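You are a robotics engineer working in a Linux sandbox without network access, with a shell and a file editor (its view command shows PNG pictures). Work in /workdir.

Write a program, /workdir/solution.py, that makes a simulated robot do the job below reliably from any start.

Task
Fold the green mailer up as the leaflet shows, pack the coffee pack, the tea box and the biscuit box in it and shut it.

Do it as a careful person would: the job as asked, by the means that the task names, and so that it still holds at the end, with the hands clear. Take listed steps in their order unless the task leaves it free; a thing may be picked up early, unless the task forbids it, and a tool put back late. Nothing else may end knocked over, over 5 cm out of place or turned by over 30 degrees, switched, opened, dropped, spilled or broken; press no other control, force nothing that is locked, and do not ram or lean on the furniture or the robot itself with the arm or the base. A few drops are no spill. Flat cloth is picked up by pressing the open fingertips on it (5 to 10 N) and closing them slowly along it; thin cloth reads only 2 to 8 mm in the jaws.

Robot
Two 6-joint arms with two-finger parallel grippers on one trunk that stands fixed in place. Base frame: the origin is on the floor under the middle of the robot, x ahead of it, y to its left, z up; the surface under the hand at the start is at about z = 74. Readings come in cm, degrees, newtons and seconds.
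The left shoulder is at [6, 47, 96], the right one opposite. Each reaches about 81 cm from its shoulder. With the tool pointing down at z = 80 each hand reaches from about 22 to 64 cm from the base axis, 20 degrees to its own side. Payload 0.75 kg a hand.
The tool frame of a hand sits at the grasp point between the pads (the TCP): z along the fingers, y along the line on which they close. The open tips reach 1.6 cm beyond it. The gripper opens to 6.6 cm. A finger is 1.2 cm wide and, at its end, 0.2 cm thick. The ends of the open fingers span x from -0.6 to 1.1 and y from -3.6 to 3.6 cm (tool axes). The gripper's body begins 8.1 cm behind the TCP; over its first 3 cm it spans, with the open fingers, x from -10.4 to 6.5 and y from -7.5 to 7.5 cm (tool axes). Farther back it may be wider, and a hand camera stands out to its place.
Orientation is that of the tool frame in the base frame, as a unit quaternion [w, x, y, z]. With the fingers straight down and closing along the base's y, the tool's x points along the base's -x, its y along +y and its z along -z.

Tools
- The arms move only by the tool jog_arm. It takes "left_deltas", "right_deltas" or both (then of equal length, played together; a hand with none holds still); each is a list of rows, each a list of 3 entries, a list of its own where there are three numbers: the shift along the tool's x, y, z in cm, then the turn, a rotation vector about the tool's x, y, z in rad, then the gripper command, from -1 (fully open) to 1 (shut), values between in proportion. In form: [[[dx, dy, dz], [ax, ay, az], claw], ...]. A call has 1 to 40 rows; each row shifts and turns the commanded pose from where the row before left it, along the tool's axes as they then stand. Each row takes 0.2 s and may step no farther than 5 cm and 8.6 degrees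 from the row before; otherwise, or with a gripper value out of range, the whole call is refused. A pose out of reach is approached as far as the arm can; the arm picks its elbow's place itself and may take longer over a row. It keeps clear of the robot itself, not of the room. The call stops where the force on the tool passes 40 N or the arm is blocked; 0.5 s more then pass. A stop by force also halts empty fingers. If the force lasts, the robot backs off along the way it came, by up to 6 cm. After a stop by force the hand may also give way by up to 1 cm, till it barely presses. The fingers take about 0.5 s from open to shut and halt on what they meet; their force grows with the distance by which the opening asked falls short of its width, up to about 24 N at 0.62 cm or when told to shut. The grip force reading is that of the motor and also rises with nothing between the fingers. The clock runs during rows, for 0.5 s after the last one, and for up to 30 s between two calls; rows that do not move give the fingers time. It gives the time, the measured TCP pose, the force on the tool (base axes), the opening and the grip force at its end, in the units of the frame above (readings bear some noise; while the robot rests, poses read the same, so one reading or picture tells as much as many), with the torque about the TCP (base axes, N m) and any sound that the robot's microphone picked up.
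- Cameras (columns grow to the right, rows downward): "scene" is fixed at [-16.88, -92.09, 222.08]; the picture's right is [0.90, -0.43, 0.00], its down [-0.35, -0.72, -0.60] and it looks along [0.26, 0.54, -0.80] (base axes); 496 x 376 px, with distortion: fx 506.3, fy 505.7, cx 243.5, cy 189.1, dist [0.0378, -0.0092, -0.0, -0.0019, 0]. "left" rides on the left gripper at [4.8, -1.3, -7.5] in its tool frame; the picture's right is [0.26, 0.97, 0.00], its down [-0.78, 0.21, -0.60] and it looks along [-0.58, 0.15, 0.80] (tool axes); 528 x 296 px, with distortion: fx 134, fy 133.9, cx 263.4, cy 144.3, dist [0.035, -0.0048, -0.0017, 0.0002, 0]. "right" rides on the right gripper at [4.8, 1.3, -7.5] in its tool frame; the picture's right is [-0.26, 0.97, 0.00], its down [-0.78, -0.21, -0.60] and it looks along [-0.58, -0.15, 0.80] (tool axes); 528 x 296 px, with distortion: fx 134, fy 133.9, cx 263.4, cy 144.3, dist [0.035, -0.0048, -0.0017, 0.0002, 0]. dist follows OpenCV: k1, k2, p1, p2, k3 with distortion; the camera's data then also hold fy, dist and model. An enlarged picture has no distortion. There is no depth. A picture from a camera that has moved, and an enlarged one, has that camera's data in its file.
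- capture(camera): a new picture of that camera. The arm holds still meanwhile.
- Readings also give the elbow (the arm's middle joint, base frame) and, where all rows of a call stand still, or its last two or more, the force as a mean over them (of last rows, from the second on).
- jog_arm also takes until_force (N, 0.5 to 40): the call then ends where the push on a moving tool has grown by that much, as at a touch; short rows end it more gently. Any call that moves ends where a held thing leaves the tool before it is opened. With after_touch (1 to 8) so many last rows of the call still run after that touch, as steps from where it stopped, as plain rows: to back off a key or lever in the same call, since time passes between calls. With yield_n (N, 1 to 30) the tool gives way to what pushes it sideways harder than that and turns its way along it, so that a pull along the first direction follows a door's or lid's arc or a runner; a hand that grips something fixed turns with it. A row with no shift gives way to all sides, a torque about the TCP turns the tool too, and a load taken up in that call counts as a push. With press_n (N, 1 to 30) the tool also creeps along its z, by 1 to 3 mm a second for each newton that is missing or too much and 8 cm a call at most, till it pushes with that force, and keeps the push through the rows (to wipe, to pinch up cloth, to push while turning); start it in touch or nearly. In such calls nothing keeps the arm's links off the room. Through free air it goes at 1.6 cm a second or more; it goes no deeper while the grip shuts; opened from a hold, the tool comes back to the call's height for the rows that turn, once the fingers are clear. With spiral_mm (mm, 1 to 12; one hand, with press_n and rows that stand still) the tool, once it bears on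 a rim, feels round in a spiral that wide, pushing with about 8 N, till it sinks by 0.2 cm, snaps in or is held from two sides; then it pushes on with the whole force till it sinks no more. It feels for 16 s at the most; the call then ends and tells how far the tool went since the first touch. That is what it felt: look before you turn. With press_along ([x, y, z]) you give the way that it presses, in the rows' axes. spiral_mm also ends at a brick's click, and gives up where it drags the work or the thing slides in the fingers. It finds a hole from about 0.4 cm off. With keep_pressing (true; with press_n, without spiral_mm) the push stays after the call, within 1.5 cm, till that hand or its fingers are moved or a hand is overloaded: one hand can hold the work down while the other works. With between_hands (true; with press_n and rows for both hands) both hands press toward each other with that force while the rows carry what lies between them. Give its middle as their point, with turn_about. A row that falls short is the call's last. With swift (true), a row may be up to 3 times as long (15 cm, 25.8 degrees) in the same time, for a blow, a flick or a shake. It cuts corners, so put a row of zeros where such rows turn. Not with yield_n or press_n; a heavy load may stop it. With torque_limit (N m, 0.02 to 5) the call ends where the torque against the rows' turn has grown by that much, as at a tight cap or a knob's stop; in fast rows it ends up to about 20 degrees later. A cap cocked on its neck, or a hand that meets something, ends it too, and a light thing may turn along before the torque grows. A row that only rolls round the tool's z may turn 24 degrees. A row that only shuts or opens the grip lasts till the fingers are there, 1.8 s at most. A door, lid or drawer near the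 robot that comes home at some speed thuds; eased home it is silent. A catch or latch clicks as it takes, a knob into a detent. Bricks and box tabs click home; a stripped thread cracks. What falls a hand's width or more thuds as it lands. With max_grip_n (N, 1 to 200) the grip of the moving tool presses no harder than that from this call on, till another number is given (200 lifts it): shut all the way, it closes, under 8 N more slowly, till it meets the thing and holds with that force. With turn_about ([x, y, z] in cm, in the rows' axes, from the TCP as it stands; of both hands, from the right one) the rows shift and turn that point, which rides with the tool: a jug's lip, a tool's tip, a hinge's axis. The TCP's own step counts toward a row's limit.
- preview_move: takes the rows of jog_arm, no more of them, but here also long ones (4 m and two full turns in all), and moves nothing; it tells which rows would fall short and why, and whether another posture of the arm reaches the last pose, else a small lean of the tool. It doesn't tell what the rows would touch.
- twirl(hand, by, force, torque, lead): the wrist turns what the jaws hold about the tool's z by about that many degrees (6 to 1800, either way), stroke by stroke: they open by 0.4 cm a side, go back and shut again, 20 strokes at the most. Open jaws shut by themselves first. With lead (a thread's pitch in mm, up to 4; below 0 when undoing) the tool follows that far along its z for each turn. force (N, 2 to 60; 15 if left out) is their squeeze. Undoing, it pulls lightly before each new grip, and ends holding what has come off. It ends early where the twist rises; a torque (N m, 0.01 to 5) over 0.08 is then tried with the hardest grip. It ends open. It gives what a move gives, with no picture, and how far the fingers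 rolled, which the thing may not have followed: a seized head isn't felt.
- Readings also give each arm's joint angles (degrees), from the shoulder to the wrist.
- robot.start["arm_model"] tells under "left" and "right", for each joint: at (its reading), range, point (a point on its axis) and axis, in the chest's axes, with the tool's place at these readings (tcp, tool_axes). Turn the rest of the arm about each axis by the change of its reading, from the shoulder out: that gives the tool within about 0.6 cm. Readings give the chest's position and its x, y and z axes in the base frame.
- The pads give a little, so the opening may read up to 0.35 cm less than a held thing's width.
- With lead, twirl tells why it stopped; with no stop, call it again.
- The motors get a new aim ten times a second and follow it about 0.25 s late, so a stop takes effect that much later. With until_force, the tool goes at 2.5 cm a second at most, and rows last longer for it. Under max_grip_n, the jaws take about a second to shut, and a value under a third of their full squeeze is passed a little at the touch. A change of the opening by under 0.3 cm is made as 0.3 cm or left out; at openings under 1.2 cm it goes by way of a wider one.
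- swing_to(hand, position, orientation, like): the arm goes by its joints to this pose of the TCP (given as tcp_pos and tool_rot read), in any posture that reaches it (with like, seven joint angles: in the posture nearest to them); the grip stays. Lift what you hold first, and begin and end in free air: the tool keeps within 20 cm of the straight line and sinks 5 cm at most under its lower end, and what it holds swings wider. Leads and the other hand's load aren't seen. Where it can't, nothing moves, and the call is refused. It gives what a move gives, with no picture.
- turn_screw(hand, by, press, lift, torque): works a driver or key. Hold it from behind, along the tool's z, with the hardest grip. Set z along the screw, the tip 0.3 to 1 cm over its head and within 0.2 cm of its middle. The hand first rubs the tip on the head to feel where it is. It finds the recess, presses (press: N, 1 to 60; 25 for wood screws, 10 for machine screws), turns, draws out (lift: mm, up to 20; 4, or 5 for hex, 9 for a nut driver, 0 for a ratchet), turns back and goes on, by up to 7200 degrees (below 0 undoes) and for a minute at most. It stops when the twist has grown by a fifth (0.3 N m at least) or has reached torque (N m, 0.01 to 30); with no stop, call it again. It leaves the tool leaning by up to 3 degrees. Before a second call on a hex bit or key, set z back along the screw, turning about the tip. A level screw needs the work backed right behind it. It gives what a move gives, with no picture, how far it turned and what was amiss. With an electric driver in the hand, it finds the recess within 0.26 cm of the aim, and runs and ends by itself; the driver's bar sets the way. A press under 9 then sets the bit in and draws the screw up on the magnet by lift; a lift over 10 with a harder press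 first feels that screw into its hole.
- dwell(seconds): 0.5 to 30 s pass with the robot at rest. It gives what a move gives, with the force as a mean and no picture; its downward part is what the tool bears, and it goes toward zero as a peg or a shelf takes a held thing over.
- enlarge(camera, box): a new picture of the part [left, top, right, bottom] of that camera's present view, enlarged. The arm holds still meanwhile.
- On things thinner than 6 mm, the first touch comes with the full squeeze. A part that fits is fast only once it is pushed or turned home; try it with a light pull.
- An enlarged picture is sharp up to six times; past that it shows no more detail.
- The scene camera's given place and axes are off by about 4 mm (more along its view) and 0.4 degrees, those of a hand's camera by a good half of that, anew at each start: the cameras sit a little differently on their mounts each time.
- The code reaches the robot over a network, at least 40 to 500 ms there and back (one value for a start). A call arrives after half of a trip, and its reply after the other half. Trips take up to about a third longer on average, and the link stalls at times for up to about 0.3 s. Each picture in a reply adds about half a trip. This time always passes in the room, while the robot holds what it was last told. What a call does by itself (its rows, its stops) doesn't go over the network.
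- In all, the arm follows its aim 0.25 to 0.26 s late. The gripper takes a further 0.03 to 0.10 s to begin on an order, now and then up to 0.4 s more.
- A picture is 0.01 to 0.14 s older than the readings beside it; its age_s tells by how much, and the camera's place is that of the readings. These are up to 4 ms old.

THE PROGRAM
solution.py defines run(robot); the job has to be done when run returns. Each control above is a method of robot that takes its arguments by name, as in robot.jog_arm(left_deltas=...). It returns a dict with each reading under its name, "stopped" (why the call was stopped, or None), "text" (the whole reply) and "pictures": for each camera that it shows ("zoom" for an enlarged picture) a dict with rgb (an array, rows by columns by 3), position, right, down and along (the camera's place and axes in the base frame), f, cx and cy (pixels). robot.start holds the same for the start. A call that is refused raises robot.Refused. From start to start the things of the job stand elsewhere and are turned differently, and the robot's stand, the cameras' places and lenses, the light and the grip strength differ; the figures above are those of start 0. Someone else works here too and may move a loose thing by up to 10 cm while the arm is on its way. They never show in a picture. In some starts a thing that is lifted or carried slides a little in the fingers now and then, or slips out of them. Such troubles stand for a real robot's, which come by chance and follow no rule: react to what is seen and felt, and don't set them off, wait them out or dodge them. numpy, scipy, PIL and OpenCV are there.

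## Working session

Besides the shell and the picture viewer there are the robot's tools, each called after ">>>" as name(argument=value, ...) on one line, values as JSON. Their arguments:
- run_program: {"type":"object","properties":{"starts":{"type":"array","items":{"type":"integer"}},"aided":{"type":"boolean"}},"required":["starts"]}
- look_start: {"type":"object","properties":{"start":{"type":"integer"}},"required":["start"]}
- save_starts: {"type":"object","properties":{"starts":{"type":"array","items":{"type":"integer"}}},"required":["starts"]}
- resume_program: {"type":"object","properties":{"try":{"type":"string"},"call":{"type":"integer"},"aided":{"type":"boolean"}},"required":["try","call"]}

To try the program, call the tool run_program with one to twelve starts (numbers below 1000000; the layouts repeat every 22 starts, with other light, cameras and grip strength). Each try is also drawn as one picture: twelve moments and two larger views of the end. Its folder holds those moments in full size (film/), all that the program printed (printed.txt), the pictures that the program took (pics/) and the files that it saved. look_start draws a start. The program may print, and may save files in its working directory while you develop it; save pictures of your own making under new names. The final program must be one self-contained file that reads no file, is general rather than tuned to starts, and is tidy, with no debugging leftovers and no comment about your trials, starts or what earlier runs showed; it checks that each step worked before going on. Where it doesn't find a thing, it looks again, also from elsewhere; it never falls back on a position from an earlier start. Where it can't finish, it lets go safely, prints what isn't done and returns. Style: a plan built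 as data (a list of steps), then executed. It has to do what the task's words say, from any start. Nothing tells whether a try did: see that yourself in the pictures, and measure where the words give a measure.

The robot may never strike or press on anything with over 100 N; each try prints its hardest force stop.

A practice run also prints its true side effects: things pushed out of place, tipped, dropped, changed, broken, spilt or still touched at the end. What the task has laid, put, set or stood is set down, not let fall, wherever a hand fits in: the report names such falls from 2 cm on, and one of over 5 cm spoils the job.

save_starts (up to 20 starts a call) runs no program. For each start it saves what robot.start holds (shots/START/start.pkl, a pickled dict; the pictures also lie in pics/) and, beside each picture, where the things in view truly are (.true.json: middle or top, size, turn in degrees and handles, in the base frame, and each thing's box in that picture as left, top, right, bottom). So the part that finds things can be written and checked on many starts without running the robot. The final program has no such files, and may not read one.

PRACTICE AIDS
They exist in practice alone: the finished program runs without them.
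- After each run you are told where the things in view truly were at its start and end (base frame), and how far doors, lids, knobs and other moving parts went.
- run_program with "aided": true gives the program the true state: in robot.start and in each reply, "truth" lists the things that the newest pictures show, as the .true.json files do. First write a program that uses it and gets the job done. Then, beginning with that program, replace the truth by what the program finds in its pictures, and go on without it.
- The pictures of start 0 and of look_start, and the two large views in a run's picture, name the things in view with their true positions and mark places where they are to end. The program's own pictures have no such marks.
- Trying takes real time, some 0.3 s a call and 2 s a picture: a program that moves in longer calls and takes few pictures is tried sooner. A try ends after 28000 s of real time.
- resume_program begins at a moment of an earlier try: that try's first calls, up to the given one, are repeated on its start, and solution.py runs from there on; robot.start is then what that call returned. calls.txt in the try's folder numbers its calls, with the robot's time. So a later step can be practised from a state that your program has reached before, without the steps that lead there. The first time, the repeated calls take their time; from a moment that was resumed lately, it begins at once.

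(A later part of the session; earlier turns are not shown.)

>>> run_program(starts=[12,13,14,15,16,17,18,19,20,21,26,29], aided=true)

```text
start 12: the program ran to its end; ended at 1448 s after 614 calls; force stops 0; side effects: none; picture: runs/099_start12/film.png
truly, at the start (base frame, cm): green mailer middle [29.2, 3.6, 74.1], turned -110.0 degrees; coffee pack middle [31.8, 43.9, 75.6], turned 153.0 degrees; green mailer inside top [29.5, 3.4, 74.3], turned -110.0 degrees; tea box middle [24.5, 32.8, 75.5], turned -99.0 degrees; biscuit box middle [28.6, -31.0, 75.3], turned -78.0 degrees; green mailer right outer wall middle [24.6, -9.1, 74.1], turned to 0.0 degrees (shut 90.0, open 0.0); green mailer right back ear middle [33.5, -11.5, 74.1], turned to 0.0 degrees (shut 90.0, open 0.0); green mailer right wall top middle [23.4, -12.4, 74.1], turned to 0.0 degrees (shut 90.0, open 0.0); green mailer back wall middle [37.9, 0.4, 74.1], turned to -0.0 degrees (shut 90.0, open 0.0); green mailer right inner wall middle [22.2, -15.6, 74.1], turned to 0.0 degrees (shut 90.0, open 0.0); green mailer right front ear middle [16.2, -5.3, 74.1], turned to -0.0 degrees (shut 90.0, open 0.0); green mailer left inner wall middle [36.1, 22.8, 74.1], turned to 0.0 degrees (shut 90.0, open 0.0); green mailer front wall middle [20.4, 6.7, 74.1], turned to 0.0 degrees (shut 90.0, open 0.0); green mailer right lid wing middle [42.7, -13.6, 74.1], turned to 0.0 degrees (shut 90.0, open 0.0); green mailer lid middle [46.5, -2.7, 74.1], turned to -0.0 degrees (shut 90.0, open 0.0); green mailer left wall top middle [34.9, 19.5, 74.1], turned to 0.0 degrees (shut 90.0, open 0.0)
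truly, at the end (base frame, cm): green mailer right wall top middle [35.8, -12.5, 80.4], turned to 93.9 degrees (shut 90.0, open 0.0); green mailer right outer wall middle [35.8, -12.8, 77.3], turned to 89.6 degrees (shut 90.0, open 0.0); green mailer right lid wing middle [35.9, -11.7, 77.9], turned to 89.0 degrees (shut 90.0, open 0.0); green mailer right inner wall middle [35.9, -12.1, 77.3], turned to 85.5 degrees (shut 90.0, open 0.0)
truly, parts that move: green mailer right outer wall turns from 90 (shut) to 0 (open) degrees: 0 at the start, 0 to 90.4 on the way, 89.6 at the end; green mailer right back ear turns from 90 (shut) to 0 (open) degrees: 0 at the start, -69.4 to 146.9 on the way, 89.6 at the end; green mailer right wall top turns from 90 (shut) to 0 (open) degrees: 0 at the start, 0 to 99.8 on the way, 93.9 at the end; green mailer back wall turns from 90 (shut) to 0 (open) degrees: -0 at the start, -0.6 to 159.8 on the way, 91.1 at the end; green mailer right inner wall turns from 90 (shut) to 0 (open) degrees: 0 at the start, -0.1 to 107.7 on the way, 85.5 at the end; green mailer right front ear turns from 90 (shut) to 0 (open) degrees: -0 at the start, -0.4 to 151.3 on the way, 89.5 at the end; green mailer left inner wall turns from 90 (shut) to 0 (open) degrees: 0 at the start, 0 to 109.4 on the way, 85.3 at the end; green mailer front wall turns from 90 (shut) to 0 (open) degrees: 0 at the start, 0 to 134 on the way, 89.3 at the end

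start 13: the program ran to its end; ended at 1571 s after 666 calls; force stops 4, the hardest at 49 N; side effects: welcome coffee was dropped, not set down; coffee pack was let fall 5 cm into its place; picture: runs/099_start13/film.png
truly, at the start (base frame, cm): green mailer middle [26.7, 2.2, 74.1], turned -96.0 degrees; coffee pack middle [22.6, 34.0, 75.6], turned -172.0 degrees; green mailer inside top [27.1, 2.1, 74.3], turned -96.0 degrees; tea box middle [56.1, 26.0, 75.5], turned -170.0 degrees; biscuit box middle [35.8, -34.2, 75.3], turned 124.0 degrees; green mailer right back ear middle [34.6, -11.4, 74.1], turned to 0.0 degrees (shut 90.0, open 0.0); green mailer back wall middle [36.0, 1.3, 74.1], turned to -0.0 degrees (shut 90.0, open 0.0); green mailer right lid wing middle [44.0, -11.1, 74.1], turned to 0.0 degrees (shut 90.0, open 0.0); green mailer right outer wall middle [25.4, -11.3, 74.1], turned to 0.0 degrees (shut 90.0, open 0.0); green mailer lid middle [45.1, 0.4, 74.1], turned to -0.0 degrees (shut 90.0, open 0.0); green mailer right wall top middle [25.1, -14.7, 74.1], turned to 0.0 degrees (shut 90.0, open 0.0); green mailer right inner wall middle [24.7, -18.2, 74.1], turned to 0.0 degrees (shut 90.0, open 0.0); green mailer tuck flap middle [53.8, -0.5, 74.1], turned to -0.0 degrees (shut 90.0, open 0.0); green mailer front wall middle [17.5, 3.1, 74.1], turned to 0.0 degrees (shut 90.0, open 0.0); green mailer left back ear middle [37.0, 14.0, 74.1], turned to 0.0 degrees (shut 90.0, open 0.0); green mailer left lid wing middle [46.3, 11.9, 74.1], turned to 0.0 degrees (shut 90.0, open 0.0)
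truly, at the end (base frame, cm): green mailer middle [41.4, 2.7, 74.1], turned -85.0 degrees; coffee pack middle [41.5, 10.5, 76.9], turned 52.0 degrees; green mailer inside top [41.8, 2.7, 74.3], turned -85.0 degrees; tea box middle [52.6, 39.3, 75.5], turned -90.0 degrees; biscuit box middle [36.9, -38.7, 75.3], turned 90.0 degrees; green mailer left lid wing middle [49.4, 14.9, 85.9], turned to 0.6 degrees (shut 90.0, open 0.0); green mailer left wall top middle [40.6, 12.7, 80.4], turned to 94.1 degrees (shut 90.0, open 0.0)
truly, parts that move: green mailer right back ear turns from 90 (shut) to 0 (open) degrees: 0 at the start, -69.5 to 146.9 on the way, 89.5 at the end; green mailer back wall turns from 90 (shut) to 0 (open) degrees: -0 at the start, -0.8 to 159.8 on the way, 89.5 at the end; green mailer right lid wing turns from 90 (shut) to 0 (open) degrees: 0 at the start, 0 to 58 on the way, 26.8 at the end; green mailer right outer wall turns from 90 (shut) to 0 (open) degrees: 0 at the start, 0 to 90.4 on the way, 89.6 at the end; green mailer lid turns from 90 (shut) to 0 (open) degrees: -0 at the start, -50.8 to 7.4 on the way, -27.1 at the end; green mailer right wall top turns from 90 (shut) to 0 (open) degrees: 0 at the start, 0 to 99.1 on the way, 91.3 at the end; green mailer right inner wall turns from 90 (shut) to 0 (open) degrees: 0 at the start, -0.1 to 109.9 on the way, 88.1 at the end; green mailer tuck flap turns from 90 (shut) to 0 (open) degrees: -0 at the start, -0.7 to 0.2 on the way, -0.4 at the end

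start 14: the program ran to its end; ended at 2203 s after 869 calls; force stops 0; side effects: welcome biscuits was dropped, not set down; biscuit box was let fall 5 cm into its place; picture: runs/099_start14/film.png
truly, at the start (base frame, cm): green mailer middle [23.4, 2.0, 74.1], turned -87.0 degrees; coffee pack middle [27.8, 34.9, 75.6], turned -55.0 degrees; green mailer inside top [23.8, 2.0, 74.3], turned -87.0 degrees; tea box middle [50.0, 24.1, 75.5], turned -42.0 degrees; biscuit box middle [35.2, -31.9, 75.3], turned -60.0 degrees; green mailer left back ear middle [31.8, 15.3, 74.1], turned to 0.0 degrees (shut 90.0, open 0.0); green mailer left lid wing middle [41.2, 14.6, 74.1], turned to 0.0 degrees (shut 90.0, open 0.0); green mailer left inner wall middle [22.2, 22.4, 74.1], turned to 0.0 degrees (shut 90.0, open 0.0); green mailer left wall top middle [22.4, 19.0, 74.1], turned to 0.0 degrees (shut 90.0, open 0.0); green mailer left outer wall middle [22.6, 15.5, 74.1], turned to 0.0 degrees (shut 90.0, open 0.0); green mailer right outer wall middle [24.2, -11.5, 74.1], turned to 0.0 degrees (shut 90.0, open 0.0); green mailer right back ear middle [33.3, -10.2, 74.1], turned to 0.0 degrees (shut 90.0, open 0.0); green mailer back wall middle [32.7, 2.6, 74.1], turned to -0.0 degrees (shut 90.0, open 0.0); green mailer lid middle [41.8, 3.1, 74.1], turned to -0.0 degrees (shut 90.0, open 0.0); green mailer right wall top middle [24.4, -15.0, 74.1], turned to 0.0 degrees (shut 90.0, open 0.0); green mailer right inner wall middle [24.6, -18.4, 74.1], turned to 0.0 degrees (shut 90.0, open 0.0)
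truly, at the end (base frame, cm): green mailer right wall top middle [36.9, -13.0, 80.4], turned to 94.2 degrees (shut 90.0, open 0.0); green mailer right outer wall middle [36.9, -13.3, 77.3], turned to 89.6 degrees (shut 90.0, open 0.0); green mailer right lid wing middle [37.0, -12.2, 77.9], turned to 88.9 degrees (shut 90.0, open 0.0); green mailer right inner wall middle [36.9, -12.6, 77.3], turned to 85.3 degrees (shut 90.0, open 0.0)
truly, parts that move: green mailer left back ear turns from 90 (shut) to 0 (open) degrees: 0 at the start, -70.1 to 150.3 on the way, 89.6 at the end; green mailer left lid wing turns from 90 (shut) to 0 (open) degrees: 0 at the start, -8.8 to 90.4 on the way, 88.8 at the end; green mailer left inner wall turns from 90 (shut) to 0 (open) degrees: 0 at the start, 0 to 109.5 on the way, 85.6 at the end; green mailer left wall top turns from 90 (shut) to 0 (open) degrees: 0 at the start, -0.6 to 99 on the way, 93.9 at the end; green mailer left outer wall turns from 90 (shut) to 0 (open) degrees: 0 at the start, -0.1 to 90.4 on the way, 89.6 at the end; green mailer right outer wall turns from 90 (shut) to 0 (open) degrees: 0 at the start, 0 to 90.4 on the way, 89.6 at the end; green mailer right back ear turns from 90 (shut) to 0 (open) degrees: 0 at the start, -68.3 to 143.9 on the way, 89.6 at the end; green mailer back wall turns from 90 (shut) to 0 (open) degrees: -0 at the start, -0.7 to 159.6 on the way, 91.2 at the end

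start 15: the program ran to its end; ended at 1945 s after 801 calls; force stops 0; side effects: biscuit box was let fall 3 cm into its place; picture: runs/099_start15/film.png
truly, at the start (base frame, cm): green mailer middle [29.6, 1.2, 74.1], turned -89.0 degrees; coffee pack middle [29.1, 33.3, 75.6], turned 150.0 degrees; green mailer inside top [30.0, 1.2, 74.3], turned -89.0 degrees; tea box middle [43.7, 31.6, 75.5], turned -93.0 degrees; biscuit box middle [41.7, -30.3, 75.3], turned -145.0 degrees; green mailer left inner wall middle [29.4, 21.6, 74.1], turned to 0.0 degrees (shut 90.0, open 0.0); green mailer left wall top middle [29.4, 18.2, 74.1], turned to 0.0 degrees (shut 90.0, open 0.0); green mailer left back ear middle [38.6, 14.1, 74.1], turned to 0.0 degrees (shut 90.0, open 0.0); green mailer left outer wall middle [29.4, 14.7, 74.1], turned to 0.0 degrees (shut 90.0, open 0.0); green mailer right outer wall middle [29.7, -12.3, 74.1], turned to 0.0 degrees (shut 90.0, open 0.0); green mailer front wall middle [20.3, 1.1, 74.1], turned to 0.0 degrees (shut 90.0, open 0.0); green mailer right front ear middle [20.5, -11.6, 74.1], turned to -0.0 degrees (shut 90.0, open 0.0); green mailer right wall top middle [29.7, -15.8, 74.1], turned to 0.0 degrees (shut 90.0, open 0.0); green mailer back wall middle [38.9, 1.3, 74.1], turned to -0.0 degrees (shut 90.0, open 0.0); green mailer right back ear middle [38.9, -11.4, 74.1], turned to 0.0 degrees (shut 90.0, open 0.0); green mailer left lid wing middle [48.0, 13.0, 74.1], turned to 0.0 degrees (shut 90.0, open 0.0)
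truly, at the end (base frame, cm): green mailer middle [39.2, 0.7, 74.1], turned -90.0 degrees; coffee pack middle [39.6, 6.8, 75.9], turned -90.0 degrees; tea box middle [39.8, -5.3, 75.8], turned 91.0 degrees; biscuit box middle [39.7, -6.9, 79.7], turned -91.0 degrees; green mailer left lid wing middle [47.9, 12.3, 86.0], turned to 1.0 degrees (shut 90.0, open 0.0); green mailer left wall top middle [39.1, 10.8, 80.5], turned to 88.9 degrees (shut 90.0, open 0.0)
truly, parts that move: green mailer left inner wall turns from 90 (shut) to 0 (open) degrees: 0 at the start, 0 to 110.3 on the way, 90.5 at the end; green mailer left wall top turns from 90 (shut) to 0 (open) degrees: 0 at the start, -0.6 to 98.2 on the way, 88.9 at the end; green mailer left back ear turns from 90 (shut) to 0 (open) degrees: 0 at the start, -71 to 146.8 on the way, 89.5 at the end; green mailer left outer wall turns from 90 (shut) to 0 (open) degrees: 0 at the start, -0.1 to 90.5 on the way, 89.6 at the end; green mailer right outer wall turns from 90 (shut) to 0 (open) degrees: 0 at the start, -0.1 to 90.4 on the way, 89.6 at the end; green mailer front wall turns from 90 (shut) to 0 (open) degrees: 0 at the start, 0 to 134.3 on the way, 89.5 at the end; green mailer right front ear turns from 90 (shut) to 0 (open) degrees: -0 at the start, -0.5 to 152.2 on the way, 89.5 at the end; green mailer right wall top turns from 90 (shut) to 0 (open) degrees: 0 at the start, 0 to 99 on the way, 90.3 at the end

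start 16: the program ran to its end; ended at 1760 s after 698 calls; force stops 0; side effects: none; picture: runs/099_start16/film.png
truly, at the start (base frame, cm): green mailer middle [34.0, 9.1, 74.1], turned -82.0 degrees; coffee pack middle [54.4, 32.6, 75.6], turned -35.0 degrees; green mailer inside top [34.4, 9.2, 74.3], turned -82.0 degrees; tea box middle [37.3, 47.6, 75.5], turned -147.0 degrees; biscuit box middle [49.1, -30.5, 75.3], turned 145.0 degrees; green mailer right front ear middle [26.8, -4.8, 74.1], turned to -0.0 degrees (shut 90.0, open 0.0); green mailer right outer wall middle [36.0, -4.2, 74.1], turned to 0.0 degrees (shut 90.0, open 0.0); green mailer front wall middle [24.9, 7.8, 74.1], turned to 0.0 degrees (shut 90.0, open 0.0); green mailer right wall top middle [36.5, -7.7, 74.1], turned to 0.0 degrees (shut 90.0, open 0.0); green mailer right inner wall middle [37.0, -11.1, 74.1], turned to 0.0 degrees (shut 90.0, open 0.0); green mailer left back ear middle [41.3, 23.0, 74.1], turned to 0.0 degrees (shut 90.0, open 0.0); green mailer left inner wall middle [31.1, 29.3, 74.1], turned to 0.0 degrees (shut 90.0, open 0.0); green mailer left lid wing middle [50.7, 23.2, 74.1], turned to 0.0 degrees (shut 90.0, open 0.0); green mailer right back ear middle [45.0, -2.2, 74.1], turned to 0.0 degrees (shut 90.0, open 0.0); green mailer left wall top middle [31.6, 25.9, 74.1], turned to 0.0 degrees (shut 90.0, open 0.0); green mailer left outer wall middle [32.1, 22.5, 74.1], turned to 0.0 degrees (shut 90.0, open 0.0)
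truly, at the end (base frame, cm): green mailer right wall top middle [35.7, -13.0, 80.4], turned to 94.8 degrees (shut 90.0, open 0.0); green mailer right outer wall middle [35.7, -13.3, 77.3], turned to 89.6 degrees (shut 90.0, open 0.0); green mailer right lid wing middle [35.8, -12.2, 77.9], turned to 89.0 degrees (shut 90.0, open 0.0); green mailer right inner wall middle [35.7, -12.6, 77.3], turned to 84.6 degrees (shut 90.0, open 0.0)
truly, parts that move: green mailer right front ear turns from 90 (shut) to 0 (open) degrees: -0 at the start, -0.3 to 157.6 on the way, 89.5 at the end; green mailer right outer wall turns from 90 (shut) to 0 (open) degrees: 0 at the start, 0 to 90.4 on the way, 89.6 at the end; green mailer front wall turns from 90 (shut) to 0 (open) degrees: 0 at the start, 0 to 133.5 on the way, 89.2 at the end; green mailer right wall top turns from 90 (shut) to 0 (open) degrees: 0 at the start, -0.1 to 99 on the way, 94.8 at the end; green mailer right inner wall turns from 90 (shut) to 0 (open) degrees: 0 at the start, 0 to 104.1 on the way, 84.6 at the end; green mailer left back ear turns from 90 (shut) to 0 (open) degrees: 0 at the start, -70.3 to 153 on the way, 89.6 at the end; green mailer left inner wall turns from 90 (shut) to 0 (open) degrees: 0 at the start, 0 to 109.7 on the way, 86.1 at the end; green mailer left lid wing turns from 90 (shut) to 0 (open) degrees: 0 at the start, -16.6 to 89.4 on the way, 88.8 at the end

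start 17: the program ran to its end; ended at 1916 s after 796 calls; force stops 0; side effects: none; picture: runs/099_start17/film.png
truly, at the start (base frame, cm): green mailer middle [33.9, 3.7, 74.1], turned -54.0 degrees; coffee pack middle [33.8, 44.2, 75.6], turned 26.0 degrees; green mailer inside top [34.2, 4.0, 74.3], turned -54.0 degrees; tea box middle [34.6, 33.2, 75.5], turned -93.0 degrees; biscuit box middle [24.6, -39.2, 75.3], turned 66.0 degrees; green mailer left lid wing middle [42.2, 23.9, 74.1], turned to 0.0 degrees (shut 90.0, open 0.0); green mailer left back ear middle [33.9, 19.4, 74.1], turned to 0.0 degrees (shut 90.0, open 0.0); green mailer front wall middle [26.4, -1.7, 74.1], turned to 0.0 degrees (shut 90.0, open 0.0); green mailer right front ear middle [33.9, -12.0, 74.1], turned to -0.0 degrees (shut 90.0, open 0.0); green mailer lid middle [48.9, 14.5, 74.1], turned to -0.0 degrees (shut 90.0, open 0.0); green mailer tuck flap middle [56.0, 19.6, 74.1], turned to -0.0 degrees (shut 90.0, open 0.0); green mailer left inner wall middle [22.0, 20.3, 74.1], turned to 0.0 degrees (shut 90.0, open 0.0); green mailer left wall top middle [24.0, 17.5, 74.1], turned to 0.0 degrees (shut 90.0, open 0.0); green mailer right outer wall middle [41.8, -7.2, 74.1], turned to 0.0 degrees (shut 90.0, open 0.0); green mailer left outer wall middle [26.0, 14.7, 74.1], turned to 0.0 degrees (shut 90.0, open 0.0); green mailer right wall top middle [43.8, -10.0, 74.1], turned to 0.0 degrees (shut 90.0, open 0.0)
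truly, at the end (base frame, cm): green mailer middle [40.3, 1.7, 74.1], turned -90.0 degrees; coffee pack middle [41.9, 9.5, 76.9], turned 29.0 degrees; green mailer inside top [40.7, 1.7, 74.3], turned -90.0 degrees; tea box middle [41.5, -4.3, 75.8], turned 91.0 degrees; biscuit box middle [41.0, 2.6, 75.6], turned -89.0 degrees; green mailer left lid wing middle [49.3, 13.3, 85.9], turned to 0.8 degrees (shut 90.0, open 0.0); green mailer left wall top middle [40.3, 11.7, 80.5], turned to 88.5 degrees (shut 90.0, open 0.0); green mailer left outer wall middle [40.3, 12.0, 77.3], turned to 89.6 degrees (shut 90.0, open 0.0)
truly, parts that move: green mailer left lid wing turns from 90 (shut) to 0 (open) degrees: 0 at the start, 0 to 3.3 on the way, 0.8 at the end; green mailer left back ear turns from 90 (shut) to 0 (open) degrees: 0 at the start, -72.3 to 150.7 on the way, 89.5 at the end; green mailer front wall turns from 90 (shut) to 0 (open) degrees: 0 at the start, 0 to 134.5 on the way, 90 at the end; green mailer right front ear turns from 90 (shut) to 0 (open) degrees: -0 at the start, -0.9 to 148.7 on the way, 89.5 at the end; green mailer lid turns from 90 (shut) to 0 (open) degrees: -0 at the start, -51.6 to 7.3 on the way, -27.2 at the end; green mailer tuck flap turns from 90 (shut) to 0 (open) degrees: -0 at the start, -0.8 to 0.2 on the way, -0.5 at the end; green mailer left inner wall turns from 90 (shut) to 0 (open) degrees: 0 at the start, 0 to 111.1 on the way, 90.8 at the end; green mailer left wall top turns from 90 (shut) to 0 (open) degrees: 0 at the start, -0.6 to 98.1 on the way, 88.5 at the end

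start 18: the program ran to its end; ended at 1999 s after 752 calls; force stops 0; side effects: welcome coffee was dropped, not set down; welcome biscuits was dropped, not set down; coffee pack was let fall 8 cm into its place; biscuit box was let fall 6 cm into its place; picture: runs/099_start18/film.png
truly, at the start (base frame, cm): green mailer middle [33.8, -3.8, 74.1], turned -118.0 degrees; coffee pack middle [21.8, 31.3, 75.6], turned -8.0 degrees; green mailer inside top [34.1, -4.0, 74.3], turned -118.0 degrees; tea box middle [41.9, 29.5, 75.5], turned 116.0 degrees; biscuit box middle [41.2, -31.8, 75.3], turned 48.0 degrees; green mailer left inner wall middle [43.5, 14.1, 74.1], turned to 0.0 degrees (shut 90.0, open 0.0); green mailer back wall middle [42.0, -8.3, 74.1], turned to -0.0 degrees (shut 90.0, open 0.0); green mailer right outer wall middle [27.4, -15.7, 74.1], turned to 0.0 degrees (shut 90.0, open 0.0); green mailer left wall top middle [41.9, 11.1, 74.1], turned to 0.0 degrees (shut 90.0, open 0.0); green mailer right back ear middle [35.8, -19.4, 74.1], turned to 0.0 degrees (shut 90.0, open 0.0); green mailer front wall middle [25.6, 0.6, 74.1], turned to 0.0 degrees (shut 90.0, open 0.0); green mailer right wall top middle [25.7, -18.8, 74.1], turned to 0.0 degrees (shut 90.0, open 0.0); green mailer left front ear middle [31.8, 11.7, 74.1], turned to -0.0 degrees (shut 90.0, open 0.0); green mailer right front ear middle [19.7, -10.7, 74.1], turned to -0.0 degrees (shut 90.0, open 0.0); green mailer left outer wall middle [40.2, 8.0, 74.1], turned to 0.0 degrees (shut 90.0, open 0.0); green mailer lid middle [50.0, -12.6, 74.1], turned to -0.0 degrees (shut 90.0, open 0.0)
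truly, at the end (base frame, cm): green mailer middle [36.7, -3.0, 74.1], turned -96.0 degrees; green mailer right wall top middle [35.6, -12.9, 80.4], turned to 94.8 degrees (shut 90.0, open 0.0); green mailer right outer wall middle [35.6, -13.3, 77.3], turned to 89.6 degrees (shut 90.0, open 0.0); green mailer right lid wing middle [35.7, -12.1, 77.9], turned to 89.0 degrees (shut 90.0, open 0.0); green mailer right inner wall middle [35.7, -12.5, 77.3], turned to 84.6 degrees (shut 90.0, open 0.0)
truly, parts that move: green mailer left inner wall turns from 90 (shut) to 0 (open) degrees: 0 at the start, 0 to 109.3 on the way, 84.7 at the end; green mailer back wall turns from 90 (shut) to 0 (open) degrees: -0 at the start, -0.7 to 159.7 on the way, 91.2 at the end; green mailer right outer wall turns from 90 (shut) to 0 (open) degrees: 0 at the start, 0 to 90.4 on the way, 89.6 at the end; green mailer left wall top turns from 90 (shut) to 0 (open) degrees: 0 at the start, -0.6 to 98.9 on the way, 94.6 at the end; green mailer right back ear turns from 90 (shut) to 0 (open) degrees: 0 at the start, -69.2 to 146.4 on the way, 89.6 at the end; green mailer front wall turns from 90 (shut) to 0 (open) degrees: 0 at the start, 0 to 134.5 on the way, 89.2 at the end; green mailer right wall top turns from 90 (shut) to 0 (open) degrees: 0 at the start, 0 to 99 on the way, 94.8 at the end; green mailer left front ear turns from 90 (shut) to 0 (open) degrees: -0 at the start, -1.4 to 152.3 on the way, 89.5 at the end

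start 19: the program ran to its end; ended at 1583 s after 748 calls; force stops 0; side effects: none; picture: runs/099_start19/film.png
truly, at the start (base frame, cm): green mailer middle [32.6, 5.3, 74.1], turned -91.0 degrees; coffee pack middle [50.0, 27.7, 75.6], turned 28.0 degrees; green mailer inside top [33.0, 5.3, 74.3], turned -91.0 degrees; tea box middle [35.7, 44.2, 75.5], turned -127.0 degrees; biscuit box middle [29.7, -29.8, 75.3], turned 4.0 degrees; green mailer right outer wall middle [32.3, -8.2, 74.1], turned to 0.0 degrees (shut 90.0, open 0.0); green mailer right wall top middle [32.3, -11.7, 74.1], turned to 0.0 degrees (shut 90.0, open 0.0); green mailer right back ear middle [41.5, -7.6, 74.1], turned to 0.0 degrees (shut 90.0, open 0.0); green mailer right inner wall middle [32.2, -15.1, 74.1], turned to 0.0 degrees (shut 90.0, open 0.0); green mailer right front ear middle [23.2, -7.3, 74.1], turned to -0.0 degrees (shut 90.0, open 0.0); green mailer back wall middle [41.9, 5.1, 74.1], turned to -0.0 degrees (shut 90.0, open 0.0); green mailer right lid wing middle [50.9, -6.6, 74.1], turned to 0.0 degrees (shut 90.0, open 0.0); green mailer front wall middle [23.3, 5.5, 74.1], turned to 0.0 degrees (shut 90.0, open 0.0); green mailer left inner wall middle [33.0, 25.7, 74.1], turned to 0.0 degrees (shut 90.0, open 0.0); green mailer left wall top middle [32.9, 22.3, 74.1], turned to 0.0 degrees (shut 90.0, open 0.0); green mailer lid middle [51.0, 5.0, 74.1], turned to -0.0 degrees (shut 90.0, open 0.0)
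truly, at the end (base frame, cm): green mailer middle [39.6, 1.1, 74.1], turned -89.0 degrees; coffee pack middle [39.5, 7.1, 75.9], turned -88.0 degrees; green mailer inside top [40.0, 1.2, 74.3], turned -89.0 degrees; tea box middle [40.2, -4.8, 75.8], turned 93.0 degrees; biscuit box middle [40.2, -6.5, 79.7], turned -88.0 degrees; green mailer left lid wing middle [48.1, 12.9, 85.9], turned to 0.8 degrees (shut 90.0, open 0.0); green mailer left wall top middle [39.4, 11.2, 80.5], turned to 89.1 degrees (shut 90.0, open 0.0)
truly, parts that move: green mailer right outer wall turns from 90 (shut) to 0 (open) degrees: 0 at the start, 0 to 90.4 on the way, 89.6 at the end; green mailer right wall top turns from 90 (shut) to 0 (open) degrees: 0 at the start, 0 to 100 on the way, 92 at the end; green mailer right back ear turns from 90 (shut) to 0 (open) degrees: 0 at the start, -68.5 to 147.4 on the way, 89.5 at the end; green mailer right inner wall turns from 90 (shut) to 0 (open) degrees: 0 at the start, 0 to 102.8 on the way, 87.3 at the end; green mailer right front ear turns from 90 (shut) to 0 (open) degrees: -0 at the start, -1.3 to 154 on the way, 89.5 at the end; green mailer back wall turns from 90 (shut) to 0 (open) degrees: -0 at the start, -0.5 to 159.6 on the way, 89.8 at the end; green mailer right lid wing turns from 90 (shut) to 0 (open) degrees: 0 at the start, 0 to 21.3 on the way, 12.4 at the end; green mailer front wall turns from 90 (shut) to 0 (open) degrees: 0 at the start, 0 to 135.1 on the way, 89.8 at the end

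start 20: the program ran to its end; ended at 1454 s after 637 calls; force stops 3, the hardest at 48 N; side effects: welcome coffee was dropped, not set down; coffee pack was let fall 7 cm into its place; picture: runs/099_start20/film.png
truly, at the start (base frame, cm): green mailer middle [32.2, 8.5, 74.1], turned -97.0 degrees; coffee pack middle [23.5, 33.7, 75.6], turned 172.0 degrees; green mailer inside top [32.6, 8.4, 74.3], turned -97.0 degrees; tea box middle [54.3, 29.7, 75.5], turned 48.0 degrees; biscuit box middle [37.4, -33.0, 75.3], turned -84.0 degrees; green mailer right wall top middle [30.3, -8.4, 74.1], turned to 0.0 degrees (shut 90.0, open 0.0); green mailer right outer wall middle [30.7, -4.9, 74.1], turned to 0.0 degrees (shut 90.0, open 0.0); green mailer right back ear middle [39.9, -5.3, 74.1], turned to 0.0 degrees (shut 90.0, open 0.0); green mailer right inner wall middle [29.9, -11.8, 74.1], turned to 0.0 degrees (shut 90.0, open 0.0); green mailer right front ear middle [21.6, -3.1, 74.1], turned to -0.0 degrees (shut 90.0, open 0.0); green mailer right lid wing middle [49.3, -5.2, 74.1], turned to 0.0 degrees (shut 90.0, open 0.0); green mailer back wall middle [41.5, 7.4, 74.1], turned to -0.0 degrees (shut 90.0, open 0.0); green mailer left inner wall middle [34.6, 28.7, 74.1], turned to 0.0 degrees (shut 90.0, open 0.0); green mailer front wall middle [23.0, 9.6, 74.1], turned to 0.0 degrees (shut 90.0, open 0.0); green mailer left wall top middle [34.2, 25.3, 74.1], turned to 0.0 degrees (shut 90.0, open 0.0); green mailer lid middle [50.6, 6.3, 74.1], turned to -0.0 degrees (shut 90.0, open 0.0)
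truly, at the end (base frame, cm): green mailer middle [41.7, -5.8, 74.1], turned -89.0 degrees; coffee pack middle [42.0, 0.9, 75.9], turned -89.0 degrees; green mailer inside top [42.1, -5.8, 74.3], turned -89.0 degrees; tea box middle [53.9, 38.3, 75.5], turned 90.0 degrees; biscuit box middle [38.2, -39.4, 75.3], turned -91.0 degrees; green mailer right lid wing middle [50.3, -17.1, 86.2], turned to 13.6 degrees (shut 90.0, open 0.0); green mailer right wall top middle [41.8, -15.8, 80.4], turned to 90.9 degrees (shut 90.0, open 0.0); green mailer right front ear middle [38.4, -15.8, 77.2], turned to 89.5 degrees (shut 90.0, open 0.0); green mailer right outer wall middle [41.9, -16.1, 77.3], turned to 89.6 degrees (shut 90.0, open 0.0); green mailer right inner wall middle [41.8, -15.4, 77.3], turned to 88.4 degrees (shut 90.0, open 0.0)
truly, parts that move: green mailer right wall top turns from 90 (shut) to 0 (open) degrees: 0 at the start, 0 to 99.4 on the way, 90.9 at the end; green mailer right outer wall turns from 90 (shut) to 0 (open) degrees: 0 at the start, 0 to 90.4 on the way, 89.6 at the end; green mailer right back ear turns from 90 (shut) to 0 (open) degrees: 0 at the start, -69.8 to 147.7 on the way, 89.5 at the end; green mailer right inner wall turns from 90 (shut) to 0 (open) degrees: 0 at the start, 0 to 107.6 on the way, 88.4 at the end; green mailer right front ear turns from 90 (shut) to 0 (open) degrees: -0 at the start, -0 to 153.3 on the way, 89.5 at the end; green mailer right lid wing turns from 90 (shut) to 0 (open) degrees: 0 at the start, 0 to 24.2 on the way, 13.6 at the end; green mailer back wall turns from 90 (shut) to 0 (open) degrees: -0 at the start, -0.4 to 159.9 on the way, 89.7 at the end; green mailer left inner wall turns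 from 90 (shut) to 0 (open) degrees: 0 at the start, 0 to 104.3 on the way, 86.6 at the end

start 21: the program ran to its end; ended at 1628 s after 686 calls; force stops 0; side effects: none; picture: runs/099_start21/film.png
truly, at the start (base frame, cm): green mailer middle [30.3, 7.1, 74.1], turned -99.0 degrees; coffee pack middle [26.6, 45.8, 75.6], turned 135.0 degrees; green mailer inside top [30.7, 7.1, 74.3], turned -99.0 degrees; tea box middle [51.4, 27.9, 75.5], turned 100.0 degrees; biscuit box middle [30.7, -31.3, 75.3], turned -26.0 degrees; green mailer right outer wall middle [28.2, -6.2, 74.1], turned to 0.0 degrees (shut 90.0, open 0.0); green mailer right wall top middle [27.7, -9.7, 74.1], turned to 0.0 degrees (shut 90.0, open 0.0); green mailer left wall top middle [32.9, 23.9, 74.1], turned to 0.0 degrees (shut 90.0, open 0.0); green mailer left inner wall middle [33.4, 27.3, 74.1], turned to 0.0 degrees (shut 90.0, open 0.0); green mailer right back ear middle [37.4, -6.9, 74.1], turned to 0.0 degrees (shut 90.0, open 0.0); green mailer left outer wall middle [32.4, 20.5, 74.1], turned to 0.0 degrees (shut 90.0, open 0.0); green mailer right front ear middle [19.3, -4.1, 74.1], turned to -0.0 degrees (shut 90.0, open 0.0); green mailer right inner wall middle [27.2, -13.1, 74.1], turned to 0.0 degrees (shut 90.0, open 0.0); green mailer left back ear middle [41.3, 18.3, 74.1], turned to 0.0 degrees (shut 90.0, open 0.0); green mailer back wall middle [39.5, 5.7, 74.1], turned to -0.0 degrees (shut 90.0, open 0.0); green mailer left front ear middle [23.2, 21.1, 74.1], turned to -0.0 degrees (shut 90.0, open 0.0)
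truly, at the end (base frame, cm): green mailer right wall top middle [35.5, -12.9, 80.4], turned to 94.8 degrees (shut 90.0, open 0.0); green mailer right outer wall middle [35.5, -13.2, 77.3], turned to 89.6 degrees (shut 90.0, open 0.0); green mailer right lid wing middle [35.6, -12.1, 77.9], turned to 89.0 degrees (shut 90.0, open 0.0); green mailer right inner wall middle [35.5, -12.5, 77.3], turned to 84.6 degrees (shut 90.0, open 0.0)
truly, parts that move: green mailer right outer wall turns from 90 (shut) to 0 (open) degrees: 0 at the start, 0 to 90.4 on the way, 89.6 at the end; green mailer right wall top turns from 90 (shut) to 0 (open) degrees: 0 at the start, 0 to 99.2 on the way, 94.8 at the end; green mailer left wall top turns from 90 (shut) to 0 (open) degrees: 0 at the start, -0.7 to 98.9 on the way, 93.9 at the end; green mailer left inner wall turns from 90 (shut) to 0 (open) degrees: 0 at the start, 0 to 109.3 on the way, 85.6 at the end; green mailer right back ear turns from 90 (shut) to 0 (open) degrees: 0 at the start, -71.1 to 146.6 on the way, 89.6 at the end; green mailer left outer wall turns from 90 (shut) to 0 (open) degrees: 0 at the start, -0.1 to 90.6 on the way, 89.6 at the end; green mailer right front ear turns from 90 (shut) to 0 (open) degrees: -0 at the start, -0 to 156.7 on the way, 89.5 at the end; green mailer right inner wall turns from 90 (shut) to 0 (open) degrees: 0 at the start, 0 to 102.2 on the way, 84.6 at the end

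start 26: the program ran to its end; ended at 1690 s after 689 calls; force stops 0; side effects: none; picture: runs/099_start26/film.png
truly, at the start (base frame, cm): green mailer middle [29.8, 0.0, 74.1], turned -85.0 degrees; coffee pack middle [29.4, 33.6, 75.6], turned -122.0 degrees; green mailer inside top [30.2, 0.0, 74.3], turned -85.0 degrees; tea box middle [55.0, 29.3, 75.5], turned -99.0 degrees; biscuit box middle [21.9, -35.0, 75.3], turned 107.0 degrees; green mailer left wall top middle [28.4, 16.9, 74.1], turned to 0.0 degrees (shut 90.0, open 0.0); green mailer left outer wall middle [28.7, 13.4, 74.1], turned to 0.0 degrees (shut 90.0, open 0.0); green mailer left inner wall middle [28.1, 20.3, 74.1], turned to 0.0 degrees (shut 90.0, open 0.0); green mailer left back ear middle [37.9, 13.4, 74.1], turned to 0.0 degrees (shut 90.0, open 0.0); green mailer left front ear middle [19.6, 11.9, 74.1], turned to -0.0 degrees (shut 90.0, open 0.0); green mailer left lid wing middle [47.3, 13.0, 74.1], turned to 0.0 degrees (shut 90.0, open 0.0); green mailer back wall middle [39.1, 0.7, 74.1], turned to -0.0 degrees (shut 90.0, open 0.0); green mailer front wall middle [20.6, -0.8, 74.1], turned to 0.0 degrees (shut 90.0, open 0.0); green mailer lid middle [48.2, 1.5, 74.1], turned to -0.0 degrees (shut 90.0, open 0.0); green mailer right inner wall middle [31.5, -20.4, 74.1], turned to 0.0 degrees (shut 90.0, open 0.0); green mailer right wall top middle [31.2, -17.0, 74.1], turned to 0.0 degrees (shut 90.0, open 0.0)
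truly, at the end (base frame, cm): green mailer right wall top middle [35.9, -13.0, 80.4], turned to 94.8 degrees (shut 90.0, open 0.0); green mailer right outer wall middle [35.8, -13.3, 77.3], turned to 89.6 degrees (shut 90.0, open 0.0); green mailer right lid wing middle [36.0, -12.2, 77.9], turned to 89.0 degrees (shut 90.0, open 0.0); green mailer right inner wall middle [35.9, -12.6, 77.3], turned to 84.6 degrees (shut 90.0, open 0.0)
truly, parts that move: green mailer left wall top turns from 90 (shut) to 0 (open) degrees: 0 at the start, -0.6 to 98.1 on the way, 94 at the end; green mailer left outer wall turns from 90 (shut) to 0 (open) degrees: 0 at the start, -0.1 to 90.6 on the way, 89.6 at the end; green mailer left inner wall turns from 90 (shut) to 0 (open) degrees: 0 at the start, 0 to 109.6 on the way, 85.4 at the end; green mailer left back ear turns from 90 (shut) to 0 (open) degrees: 0 at the start, -72.9 to 152.8 on the way, 89.6 at the end; green mailer left front ear turns from 90 (shut) to 0 (open) degrees: -0 at the start, -0.6 to 152.9 on the way, 89.5 at the end; green mailer left lid wing turns from 90 (shut) to 0 (open) degrees: 0 at the start, -17 to 91.8 on the way, 89 at the end; green mailer back wall turns from 90 (shut) to 0 (open) degrees: -0 at the start, -0.5 to 160.5 on the way, 91.1 at the end; green mailer front wall turns from 90 (shut) to 0 (open) degrees: 0 at the start, 0 to 133.3 on the way, 89.3 at the end

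start 29: the program ran to its end; ended at 1978 s after 862 calls; force stops 0; side effects: none; picture: runs/099_start29/film.png
truly, at the start (base frame, cm): green mailer middle [28.0, 6.8, 74.1], turned -102.0 degrees; coffee pack middle [33.1, 40.1, 75.6], turned 173.0 degrees; green mailer inside top [28.4, 6.7, 74.3], turned -102.0 degrees; tea box middle [46.6, 24.3, 75.5], turned -134.0 degrees; biscuit box middle [42.5, -36.4, 75.3], turned -155.0 degrees; green mailer left inner wall middle [32.1, 26.8, 74.1], turned to 0.0 degrees (shut 90.0, open 0.0); green mailer left wall top middle [31.4, 23.4, 74.1], turned to 0.0 degrees (shut 90.0, open 0.0); green mailer left back ear middle [39.6, 17.4, 74.1], turned to 0.0 degrees (shut 90.0, open 0.0); green mailer right outer wall middle [25.3, -6.4, 74.1], turned to 0.0 degrees (shut 90.0, open 0.0); green mailer left outer wall middle [30.7, 20.0, 74.1], turned to 0.0 degrees (shut 90.0, open 0.0); green mailer right back ear middle [34.5, -7.5, 74.1], turned to 0.0 degrees (shut 90.0, open 0.0); green mailer right wall top middle [24.6, -9.8, 74.1], turned to 0.0 degrees (shut 90.0, open 0.0); green mailer left lid wing middle [48.5, 14.4, 74.1], turned to 0.0 degrees (shut 90.0, open 0.0); green mailer back wall middle [37.2, 4.9, 74.1], turned to -0.0 degrees (shut 90.0, open 0.0); green mailer right inner wall middle [23.9, -13.2, 74.1], turned to 0.0 degrees (shut 90.0, open 0.0); green mailer right front ear middle [16.5, -3.8, 74.1], turned to -0.0 degrees (shut 90.0, open 0.0)
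truly, at the end (base frame, cm): green mailer right wall top middle [36.0, -13.2, 80.4], turned to 94.8 degrees (shut 90.0, open 0.0); green mailer right outer wall middle [36.0, -13.5, 77.3], turned to 89.6 degrees (shut 90.0, open 0.0); green mailer right lid wing middle [36.2, -12.4, 77.9], turned to 89.0 degrees (shut 90.0, open 0.0); green mailer right inner wall middle [36.1, -12.8, 77.3], turned to 84.6 degrees (shut 90.0, open 0.0)
truly, parts that move: green mailer left inner wall turns from 90 (shut) to 0 (open) degrees: 0 at the start, 0 to 109.5 on the way, 85.9 at the end; green mailer left wall top turns from 90 (shut) to 0 (open) degrees: 0 at the start, -0.5 to 98.9 on the way, 93.5 at the end; green mailer left back ear turns from 90 (shut) to 0 (open) degrees: 0 at the start, -72.2 to 149.1 on the way, 89.6 at the end; green mailer right outer wall turns from 90 (shut) to 0 (open) degrees: 0 at the start, 0 to 90.4 on the way, 89.6 at the end; green mailer left outer wall turns from 90 (shut) to 0 (open) degrees: 0 at the start, -0.1 to 90.4 on the way, 89.6 at the end; green mailer right back ear turns from 90 (shut) to 0 (open) degrees: 0 at the start, -71.7 to 146.2 on the way, 89.6 at the end; green mailer right wall top turns from 90 (shut) to 0 (open) degrees: 0 at the start, 0 to 98.6 on the way, 94.8 at the end; green mailer left lid wing turns from 90 (shut) to 0 (open) degrees: 0 at the start, -13.1 to 92 on the way, 89 at the end
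```

```bash
cd /workdir; for s in 13 20 15 19 17; do echo "=== $s"; sed -n '/DROP/,$p' runs/099_start$s/log.txt | grep -v '^   look\|^   route' | cut -c1-125 | uniq | awk '/DROP/{n=0} {n++; if(n<16) print}'; tail -5 runs/099_start$s/log.txt | cut -c1-125; done
```

```text
=== 13
   DROP coffee pack [ 0.02  9.12 10.9 ]
pack the coffee pack: dropped on purpose
   good #457 cof 1 in [0.82 7.58] 1 0.89 err [ 0.03 -0.04 24.86] TILT 90 SIDE
[466] pack the coffee pack  t=1174
   good #469 cof 1 in [0.76 7.58] 5 0.76 err [-0.04 -0.05 28.84] TILT 90 SIDE
   good #471 cof 1 in [0.7  7.49] 2 0.76 err [-0.1  -0.14 26.34] TILT 90 SIDE
   off #476 l tip [1.22 6.89 6.46] d [ 0.42 -0.63  2.83] F [-7. -0. 32.] gap 4.23
   off #477 l tip [ 0.51  8.47 12.4 ] d [-0.2   0.85 -1.18] F [-0.  0. -4.] gap 4.41
pack the coffee pack: a finger has come down on the coffee pack
[486] pack the coffee pack  t=1214
   good #489 cof 1 in [0.75 7.52] 5 0.74 err [  0.02  -0.17 -36.63] TILT 90 SIDE
   good #491 cof 1 in [0.72 7.43] 5 0.74 err [ -0.01  -0.26 -36.63] TILT 90 SIDE
   off #496 l tip [1.35 6.51 6.34] d [ 0.55 -0.94  2.71] F [-4. -1. 32.] gap 4.23
   off #497 l tip [ 0.56  8.35 12.15] d [-0.16  0.78 -1.43] F [-0.  1. -6.] gap 4.41
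pack the coffee pack: a finger has come down on the coffee pack
   STOP 650 stopped in row 4 (left hand): the force on the tool passed its limit at 41 N (th
pack the coffee pack: an arm was stopped: stopped in row 4 (left hand): the force on the tool passed its limit at 41 N (the r
   look #663 [40.8  2.4  4.4]  err [ 0.    0.01 -0.91] [0.97, 0.96, 0.96, 0.99, 0.98] 
UNDONE pack the coffee pack
calls 666 pics 206 real 2096 cpu 192
=== 20
   DROP coffee pack [ 0.02  5.2  10.9 ]
pack the coffee pack: dropped on purpose
   good #447 cof 1 in [0.41 5.23] -0 0.98 err [-0.12  0.19 -2.46] 
[456] pack the coffee pack  t=1090
   good #459 cof 1 in [0.41 5.02] 3 0.99 err [-0.12 -0.01  1.15] 
   good #461 cof 1 in [0.41 5.08] 3 0.99 err [-0.12  0.05  0.55] 
   off #466 l tip [0.48 4.36 2.45] d [ 0.05 -0.64  0.85] F [-3.  3.  6.] gap 6.59
   off #467 l tip [0.8  3.54 3.52] d [ 0.32 -1.42  1.91] F [-1. -1. 14.] gap 0.0
pack the coffee pack: the coffee pack is not in the jaws
[476] pack the coffee pack  t=1131
   good #479 cof 1 in [0.45 6.5 ] 1 0.99 err [-0.12  0.16 -0.99] 
pack the coffee pack: the hand has no room at the coffee pack
[488] pack the coffee pack  t=1160
   good #494 cof 1 in [1.51 2.86] 0 0.98 err [ 0.57  0.19 -2.6 ] 
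   good #496 cof 1 in [0.97 2.79] 2 0.99 err [ 0.03  0.13 -1.1 ] 
   STOP 623 stopped in row 2 (left hand): the force on the tool passed its limit at 43 N (th
pack the coffee pack: an arm was stopped: stopped in row 2 (left hand): the force on the tool passed its limit at 43 N (the r
   look #634 [41.2 -5.3  1.5]  err [ 0.04  0.19 -0.31] [0.97, 0.96, 0.96, 0.97, 0.94] 
UNDONE pack the coffee pack
calls 637 pics 205 real 2066 cpu 194
=== 15
   DROP coffee pack [ 0.02 11.38 10.9 ]
pack the coffee pack: dropped on purpose
   good #455 cof 2 [ 39.2  17.2 179.4] 0.97 err [-0.27 -0.14 -0.73] TILT 180 
[464] pack the coffee pack  t=1208
   good #469 cof 2 [ 39.4  17.5 360.3] 0.96 err [-0.06  0.16  0.17] TILT 180 
   good #471 cof 1 [ 39.2  17.5 359.7] 0.98 err [-0.3   0.16 -0.43] TILT 180 
   good #483 cof 2 [30.1 39.4 -0.6] 0.97 err [-0.23  0.13  0.27] TILT 180 
[483] pack the coffee pack  t=1248
   good #487 cof 2 [ 30.1  39.2 177.9] 0.97 err [-0.23 -0.02 -1.23] TILT 180 
   good #489 cof 1 [ 29.8  39.2 178.8] 0.99 err [-0.48 -0.08 -0.33] TILT 180 
   good #503 cof 1 in [0.41 3.55] 1 0.98 err [-0.12  0.03  1.07] TILT 180 
[503] push the coffee pack to its wall  t=1290
   good #511 cof 1 in [0.54 6.15] -1 0.97 err [-0.07  0.03  0.57] TILT 180 
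[511] pack the tea box  t=1311
   good #516 tea 2 [ 43.9  39.2 180.9] 0.97 err [-0.28  0.2   1.77] 
   DROP biscuit box [ 0.02 -9.78 11.4 ]
pack the biscuit box: dropped on purpose
   good #560 bis 2 None None  
   good #564 bis 3 in [ 4.13 -0.28] -14 0.9 err [  3.67   7.48 -14.03] TILT 90 
[573] pack the biscuit box  t=1446
   good #577 bis 1 [ 39.1  -9.2 186. ] 0.81 err [-0.68 -2.46  6.87] TILT 90 SIDE
pack the biscuit box: the hand has no room at the biscuit box
[587] pack the biscuit box  t=1483
   good #607 bis 2 None None  
   good #611 bis 3 in [ 3.85 -0.3 ] -9 0.9 err [ 3.21  7.41 -8.13] TILT 90 SIDE
   good #613 bis 1 [ 39.3  -2.8 194. ] 0.68 err [-0.49 -3.19 15.87] TILT 90 SIDE
pack the biscuit box: the hand has no room at the biscuit box
[623] set the tray straight  t=1570
[648] pack the biscuit box  t=1623
pack the biscuit box: the hand has no room at the biscuit box
[773] set the tray straight  t=1884
   look #785 [39.6  1.2  1.2]  err [-0.03  0.07  0.05] [0.97, 0.97, 0.98] 
   look #798 [39.6  1.3  1. ]  err [0.01 0.12 0.83] [0.97, 0.96, 0.98, 0.98, 0.97] 
UNDONE pack the biscuit box
calls 801 pics 253 real 2477 cpu 223
=== 19
   DROP coffee pack [ 0.02 11.36 10.9 ]
pack the coffee pack: dropped on purpose
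   good #410 cof 2 [ 39.9  17.1 180.9] 0.98 err [-0.07 -0.19 -0.12] TILT 180 
[419] pack the coffee pack  t=995
   good #424 cof 2 [ 40.1  17.4 360.9] 0.97 err [ 0.08  0.11 -0.12] TILT 180 
   good #426 cof 1 [ 39.9  17.4 362.4] 0.98 err [-0.13  0.05  1.38] TILT 180 
   good #441 cof 2 [50.2 39.   0. ] 0.98 err [ 0.04  0.08 -0.02] TILT 180 
[441] pack the coffee pack  t=1031
   good #445 cof 2 [ 50.2  39.1 180.3] 0.95 err [0.1  0.14 0.28] TILT 180 
   good #447 cof 1 [ 50.1  39.  180.3] 0.99 err [0.01 0.05 0.28] TILT 180 
   good #461 cof 1 in [0.15 3.7 ] 0 0.99 err [-0.17 -0.03 -0.44] TILT 180 
[461] push the coffee pack to its wall  t=1067
   good #469 cof 1 in [0.38 5.95] -1 0.99 err [-0.02  0.02 -0.34] TILT 180 
[469] pack the tea box  t=1086
   good #474 tea 2 [ 35.8  44.3 143.1] 0.98 err [0.13 0.02 0.08] 
   DROP biscuit box [ 0.02 -9.78 11.4 ]
pack the biscuit box: dropped on purpose
   good #518 bis 2 [ 40.8 -13.9 179.4] 0.77 err [ 0.81 -4.93  0.38] TILT 2 
[527] pack the biscuit box  t=1197
   good #532 bis 2 None None  
   good #536 bis 3 [ 45.6  -2.  130. ] 0.63 err [  5.59   6.98 -49.02] TILT 2 
pack the biscuit box: the hand has no room at the biscuit box
[545] pack the biscuit box  t=1223
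pack the biscuit box: the hand has no room at the biscuit box
[570] set the tray straight  t=1266
[595] pack the biscuit box  t=1310
pack the biscuit box: the hand has no room at the biscuit box
[620] set the tray straight  t=1353
[645] pack the biscuit box  t=1397
pack the biscuit box: the hand has no room at the biscuit box
[720] set the tray straight  t=1529
   look #732 [39.6  1.3  1.5]  err [ 0.03 -0.02  0.43] [0.97, 0.98, 0.94] 
   look #745 [39.6  1.3  1.4]  err [0.02 0.05 0.35] [0.96, 0.97, 0.96, 0.97, 0.94] 
UNDONE pack the biscuit box
calls 748 pics 236 real 2215 cpu 205
=== 17
   DROP coffee pack [ 0.02 12.61 10.9 ]
pack the coffee pack: dropped on purpose
   good #424 cof 2 [ 39.6  14.8 180. ] 0.85 err [-0.05 -0.16 -3.39] TILT 90 SIDE
[433] pack the coffee pack  t=1101
   good #453 cof 2 [ 39.8  15.  360.6] 0.92 err [ 0.2  -0.01 -2.79] TILT 90 SIDE
   good #455 cof 1 [ 39.5  14.9 362.5] 0.97 err [-0.1  -0.07 -0.89] TILT 90 SIDE
   good #468 cof 2 [32. 39.  4.] 0.95 err [ 0.29  0.03 -5.39] TILT 90 SIDE
[468] set the tray straight  t=1171
[492] pack the coffee pack  t=1215
   good #497 cof 2 [ 32.   39.2 180.9] 0.96 err [ 0.29  0.18 -8.49] TILT 90 SIDE
   good #499 cof 1 [ 31.8  39.  180.9] 0.98 err [ 0.08  0.03 -8.49] TILT 90 SIDE
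   good #513 cof 1 in [0.85 3.45] 0 0.98 err [-0.07 -0.16 65.98] TILT 90 SIDE
[513] push the coffee pack to its wall  t=1260
   good #521 cof 1 in [1.12 7.14] -1 0.99 err [ 0.08 -0.07 48.01] TILT 90 SIDE
[521] pack the tea box  t=1281
   DROP biscuit box [  0.02 -10.85  11.4 ]
pack the biscuit box: dropped on purpose
   good #570 bis 2 [ 39.6 -14.1 180.6] 0.96 err [-0.18 -0.09  0.21] TILT 180 
[579] pack the biscuit box  t=1404
   good #584 bis 2 [ 39.7 -14.  361.2] 0.99 err [-0.12  0.06  0.81] TILT 180 
   good #586 bis 1 [ 39.6 -14.1 360.3] 1.0 err [-0.18 -0.03 -0.09] TILT 180 
   good #601 bis 2 [ 40.2 -39.1  -0.6] 1.0 err [-0.26 -0.06  0.01] TILT 180 
[601] pack the biscuit box  t=1445
   good #605 bis 2 [ 40.2 -39.1 179.4] 1.0 err [-0.26 -0.06  0.01] TILT 180 
   good #607 bis 1 [ 40.2 -39.1 179.4] 1.0 err [-0.2  -0.06  0.01] TILT 180 
   good #621 bis 1 in [0.54 1.02] 1 1.0 err [-0.16 -0.02  0.53] TILT 180 
   good #623 tea 1 in [ 1.17 -6.06] 1 0.99 err [ 0.01 -0.21  0.53] 
   good #623 bis 1 in [0.54 1.02] 1 0.99 err [-0.16 -0.02  0.53] TILT 180 
   good #623 cof 1 in [1.13 8.14] -13 0.75 err [-0.01  0.49 46.47] TILT 90 SIDE
[623] leave room for a wing beside the coffee pack  t=1487
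   good #794 tea 1 in [ 1.17 -6.33] 1 0.98 err [ 0.02 -0.41  0.25] 
   good #794 bis 1 in [0.42 0.76] 2 0.98 err [-0.24 -0.22  1.15] TILT 180 
   good #794 cof 1 in [1.28 7.68] 1 0.75 err [-0.28 -0.2  63.08] TILT 90 SIDE
UNDONE leave room for a wing beside the coffee pack
calls 796 pics 247 real 2409 cpu 224
```

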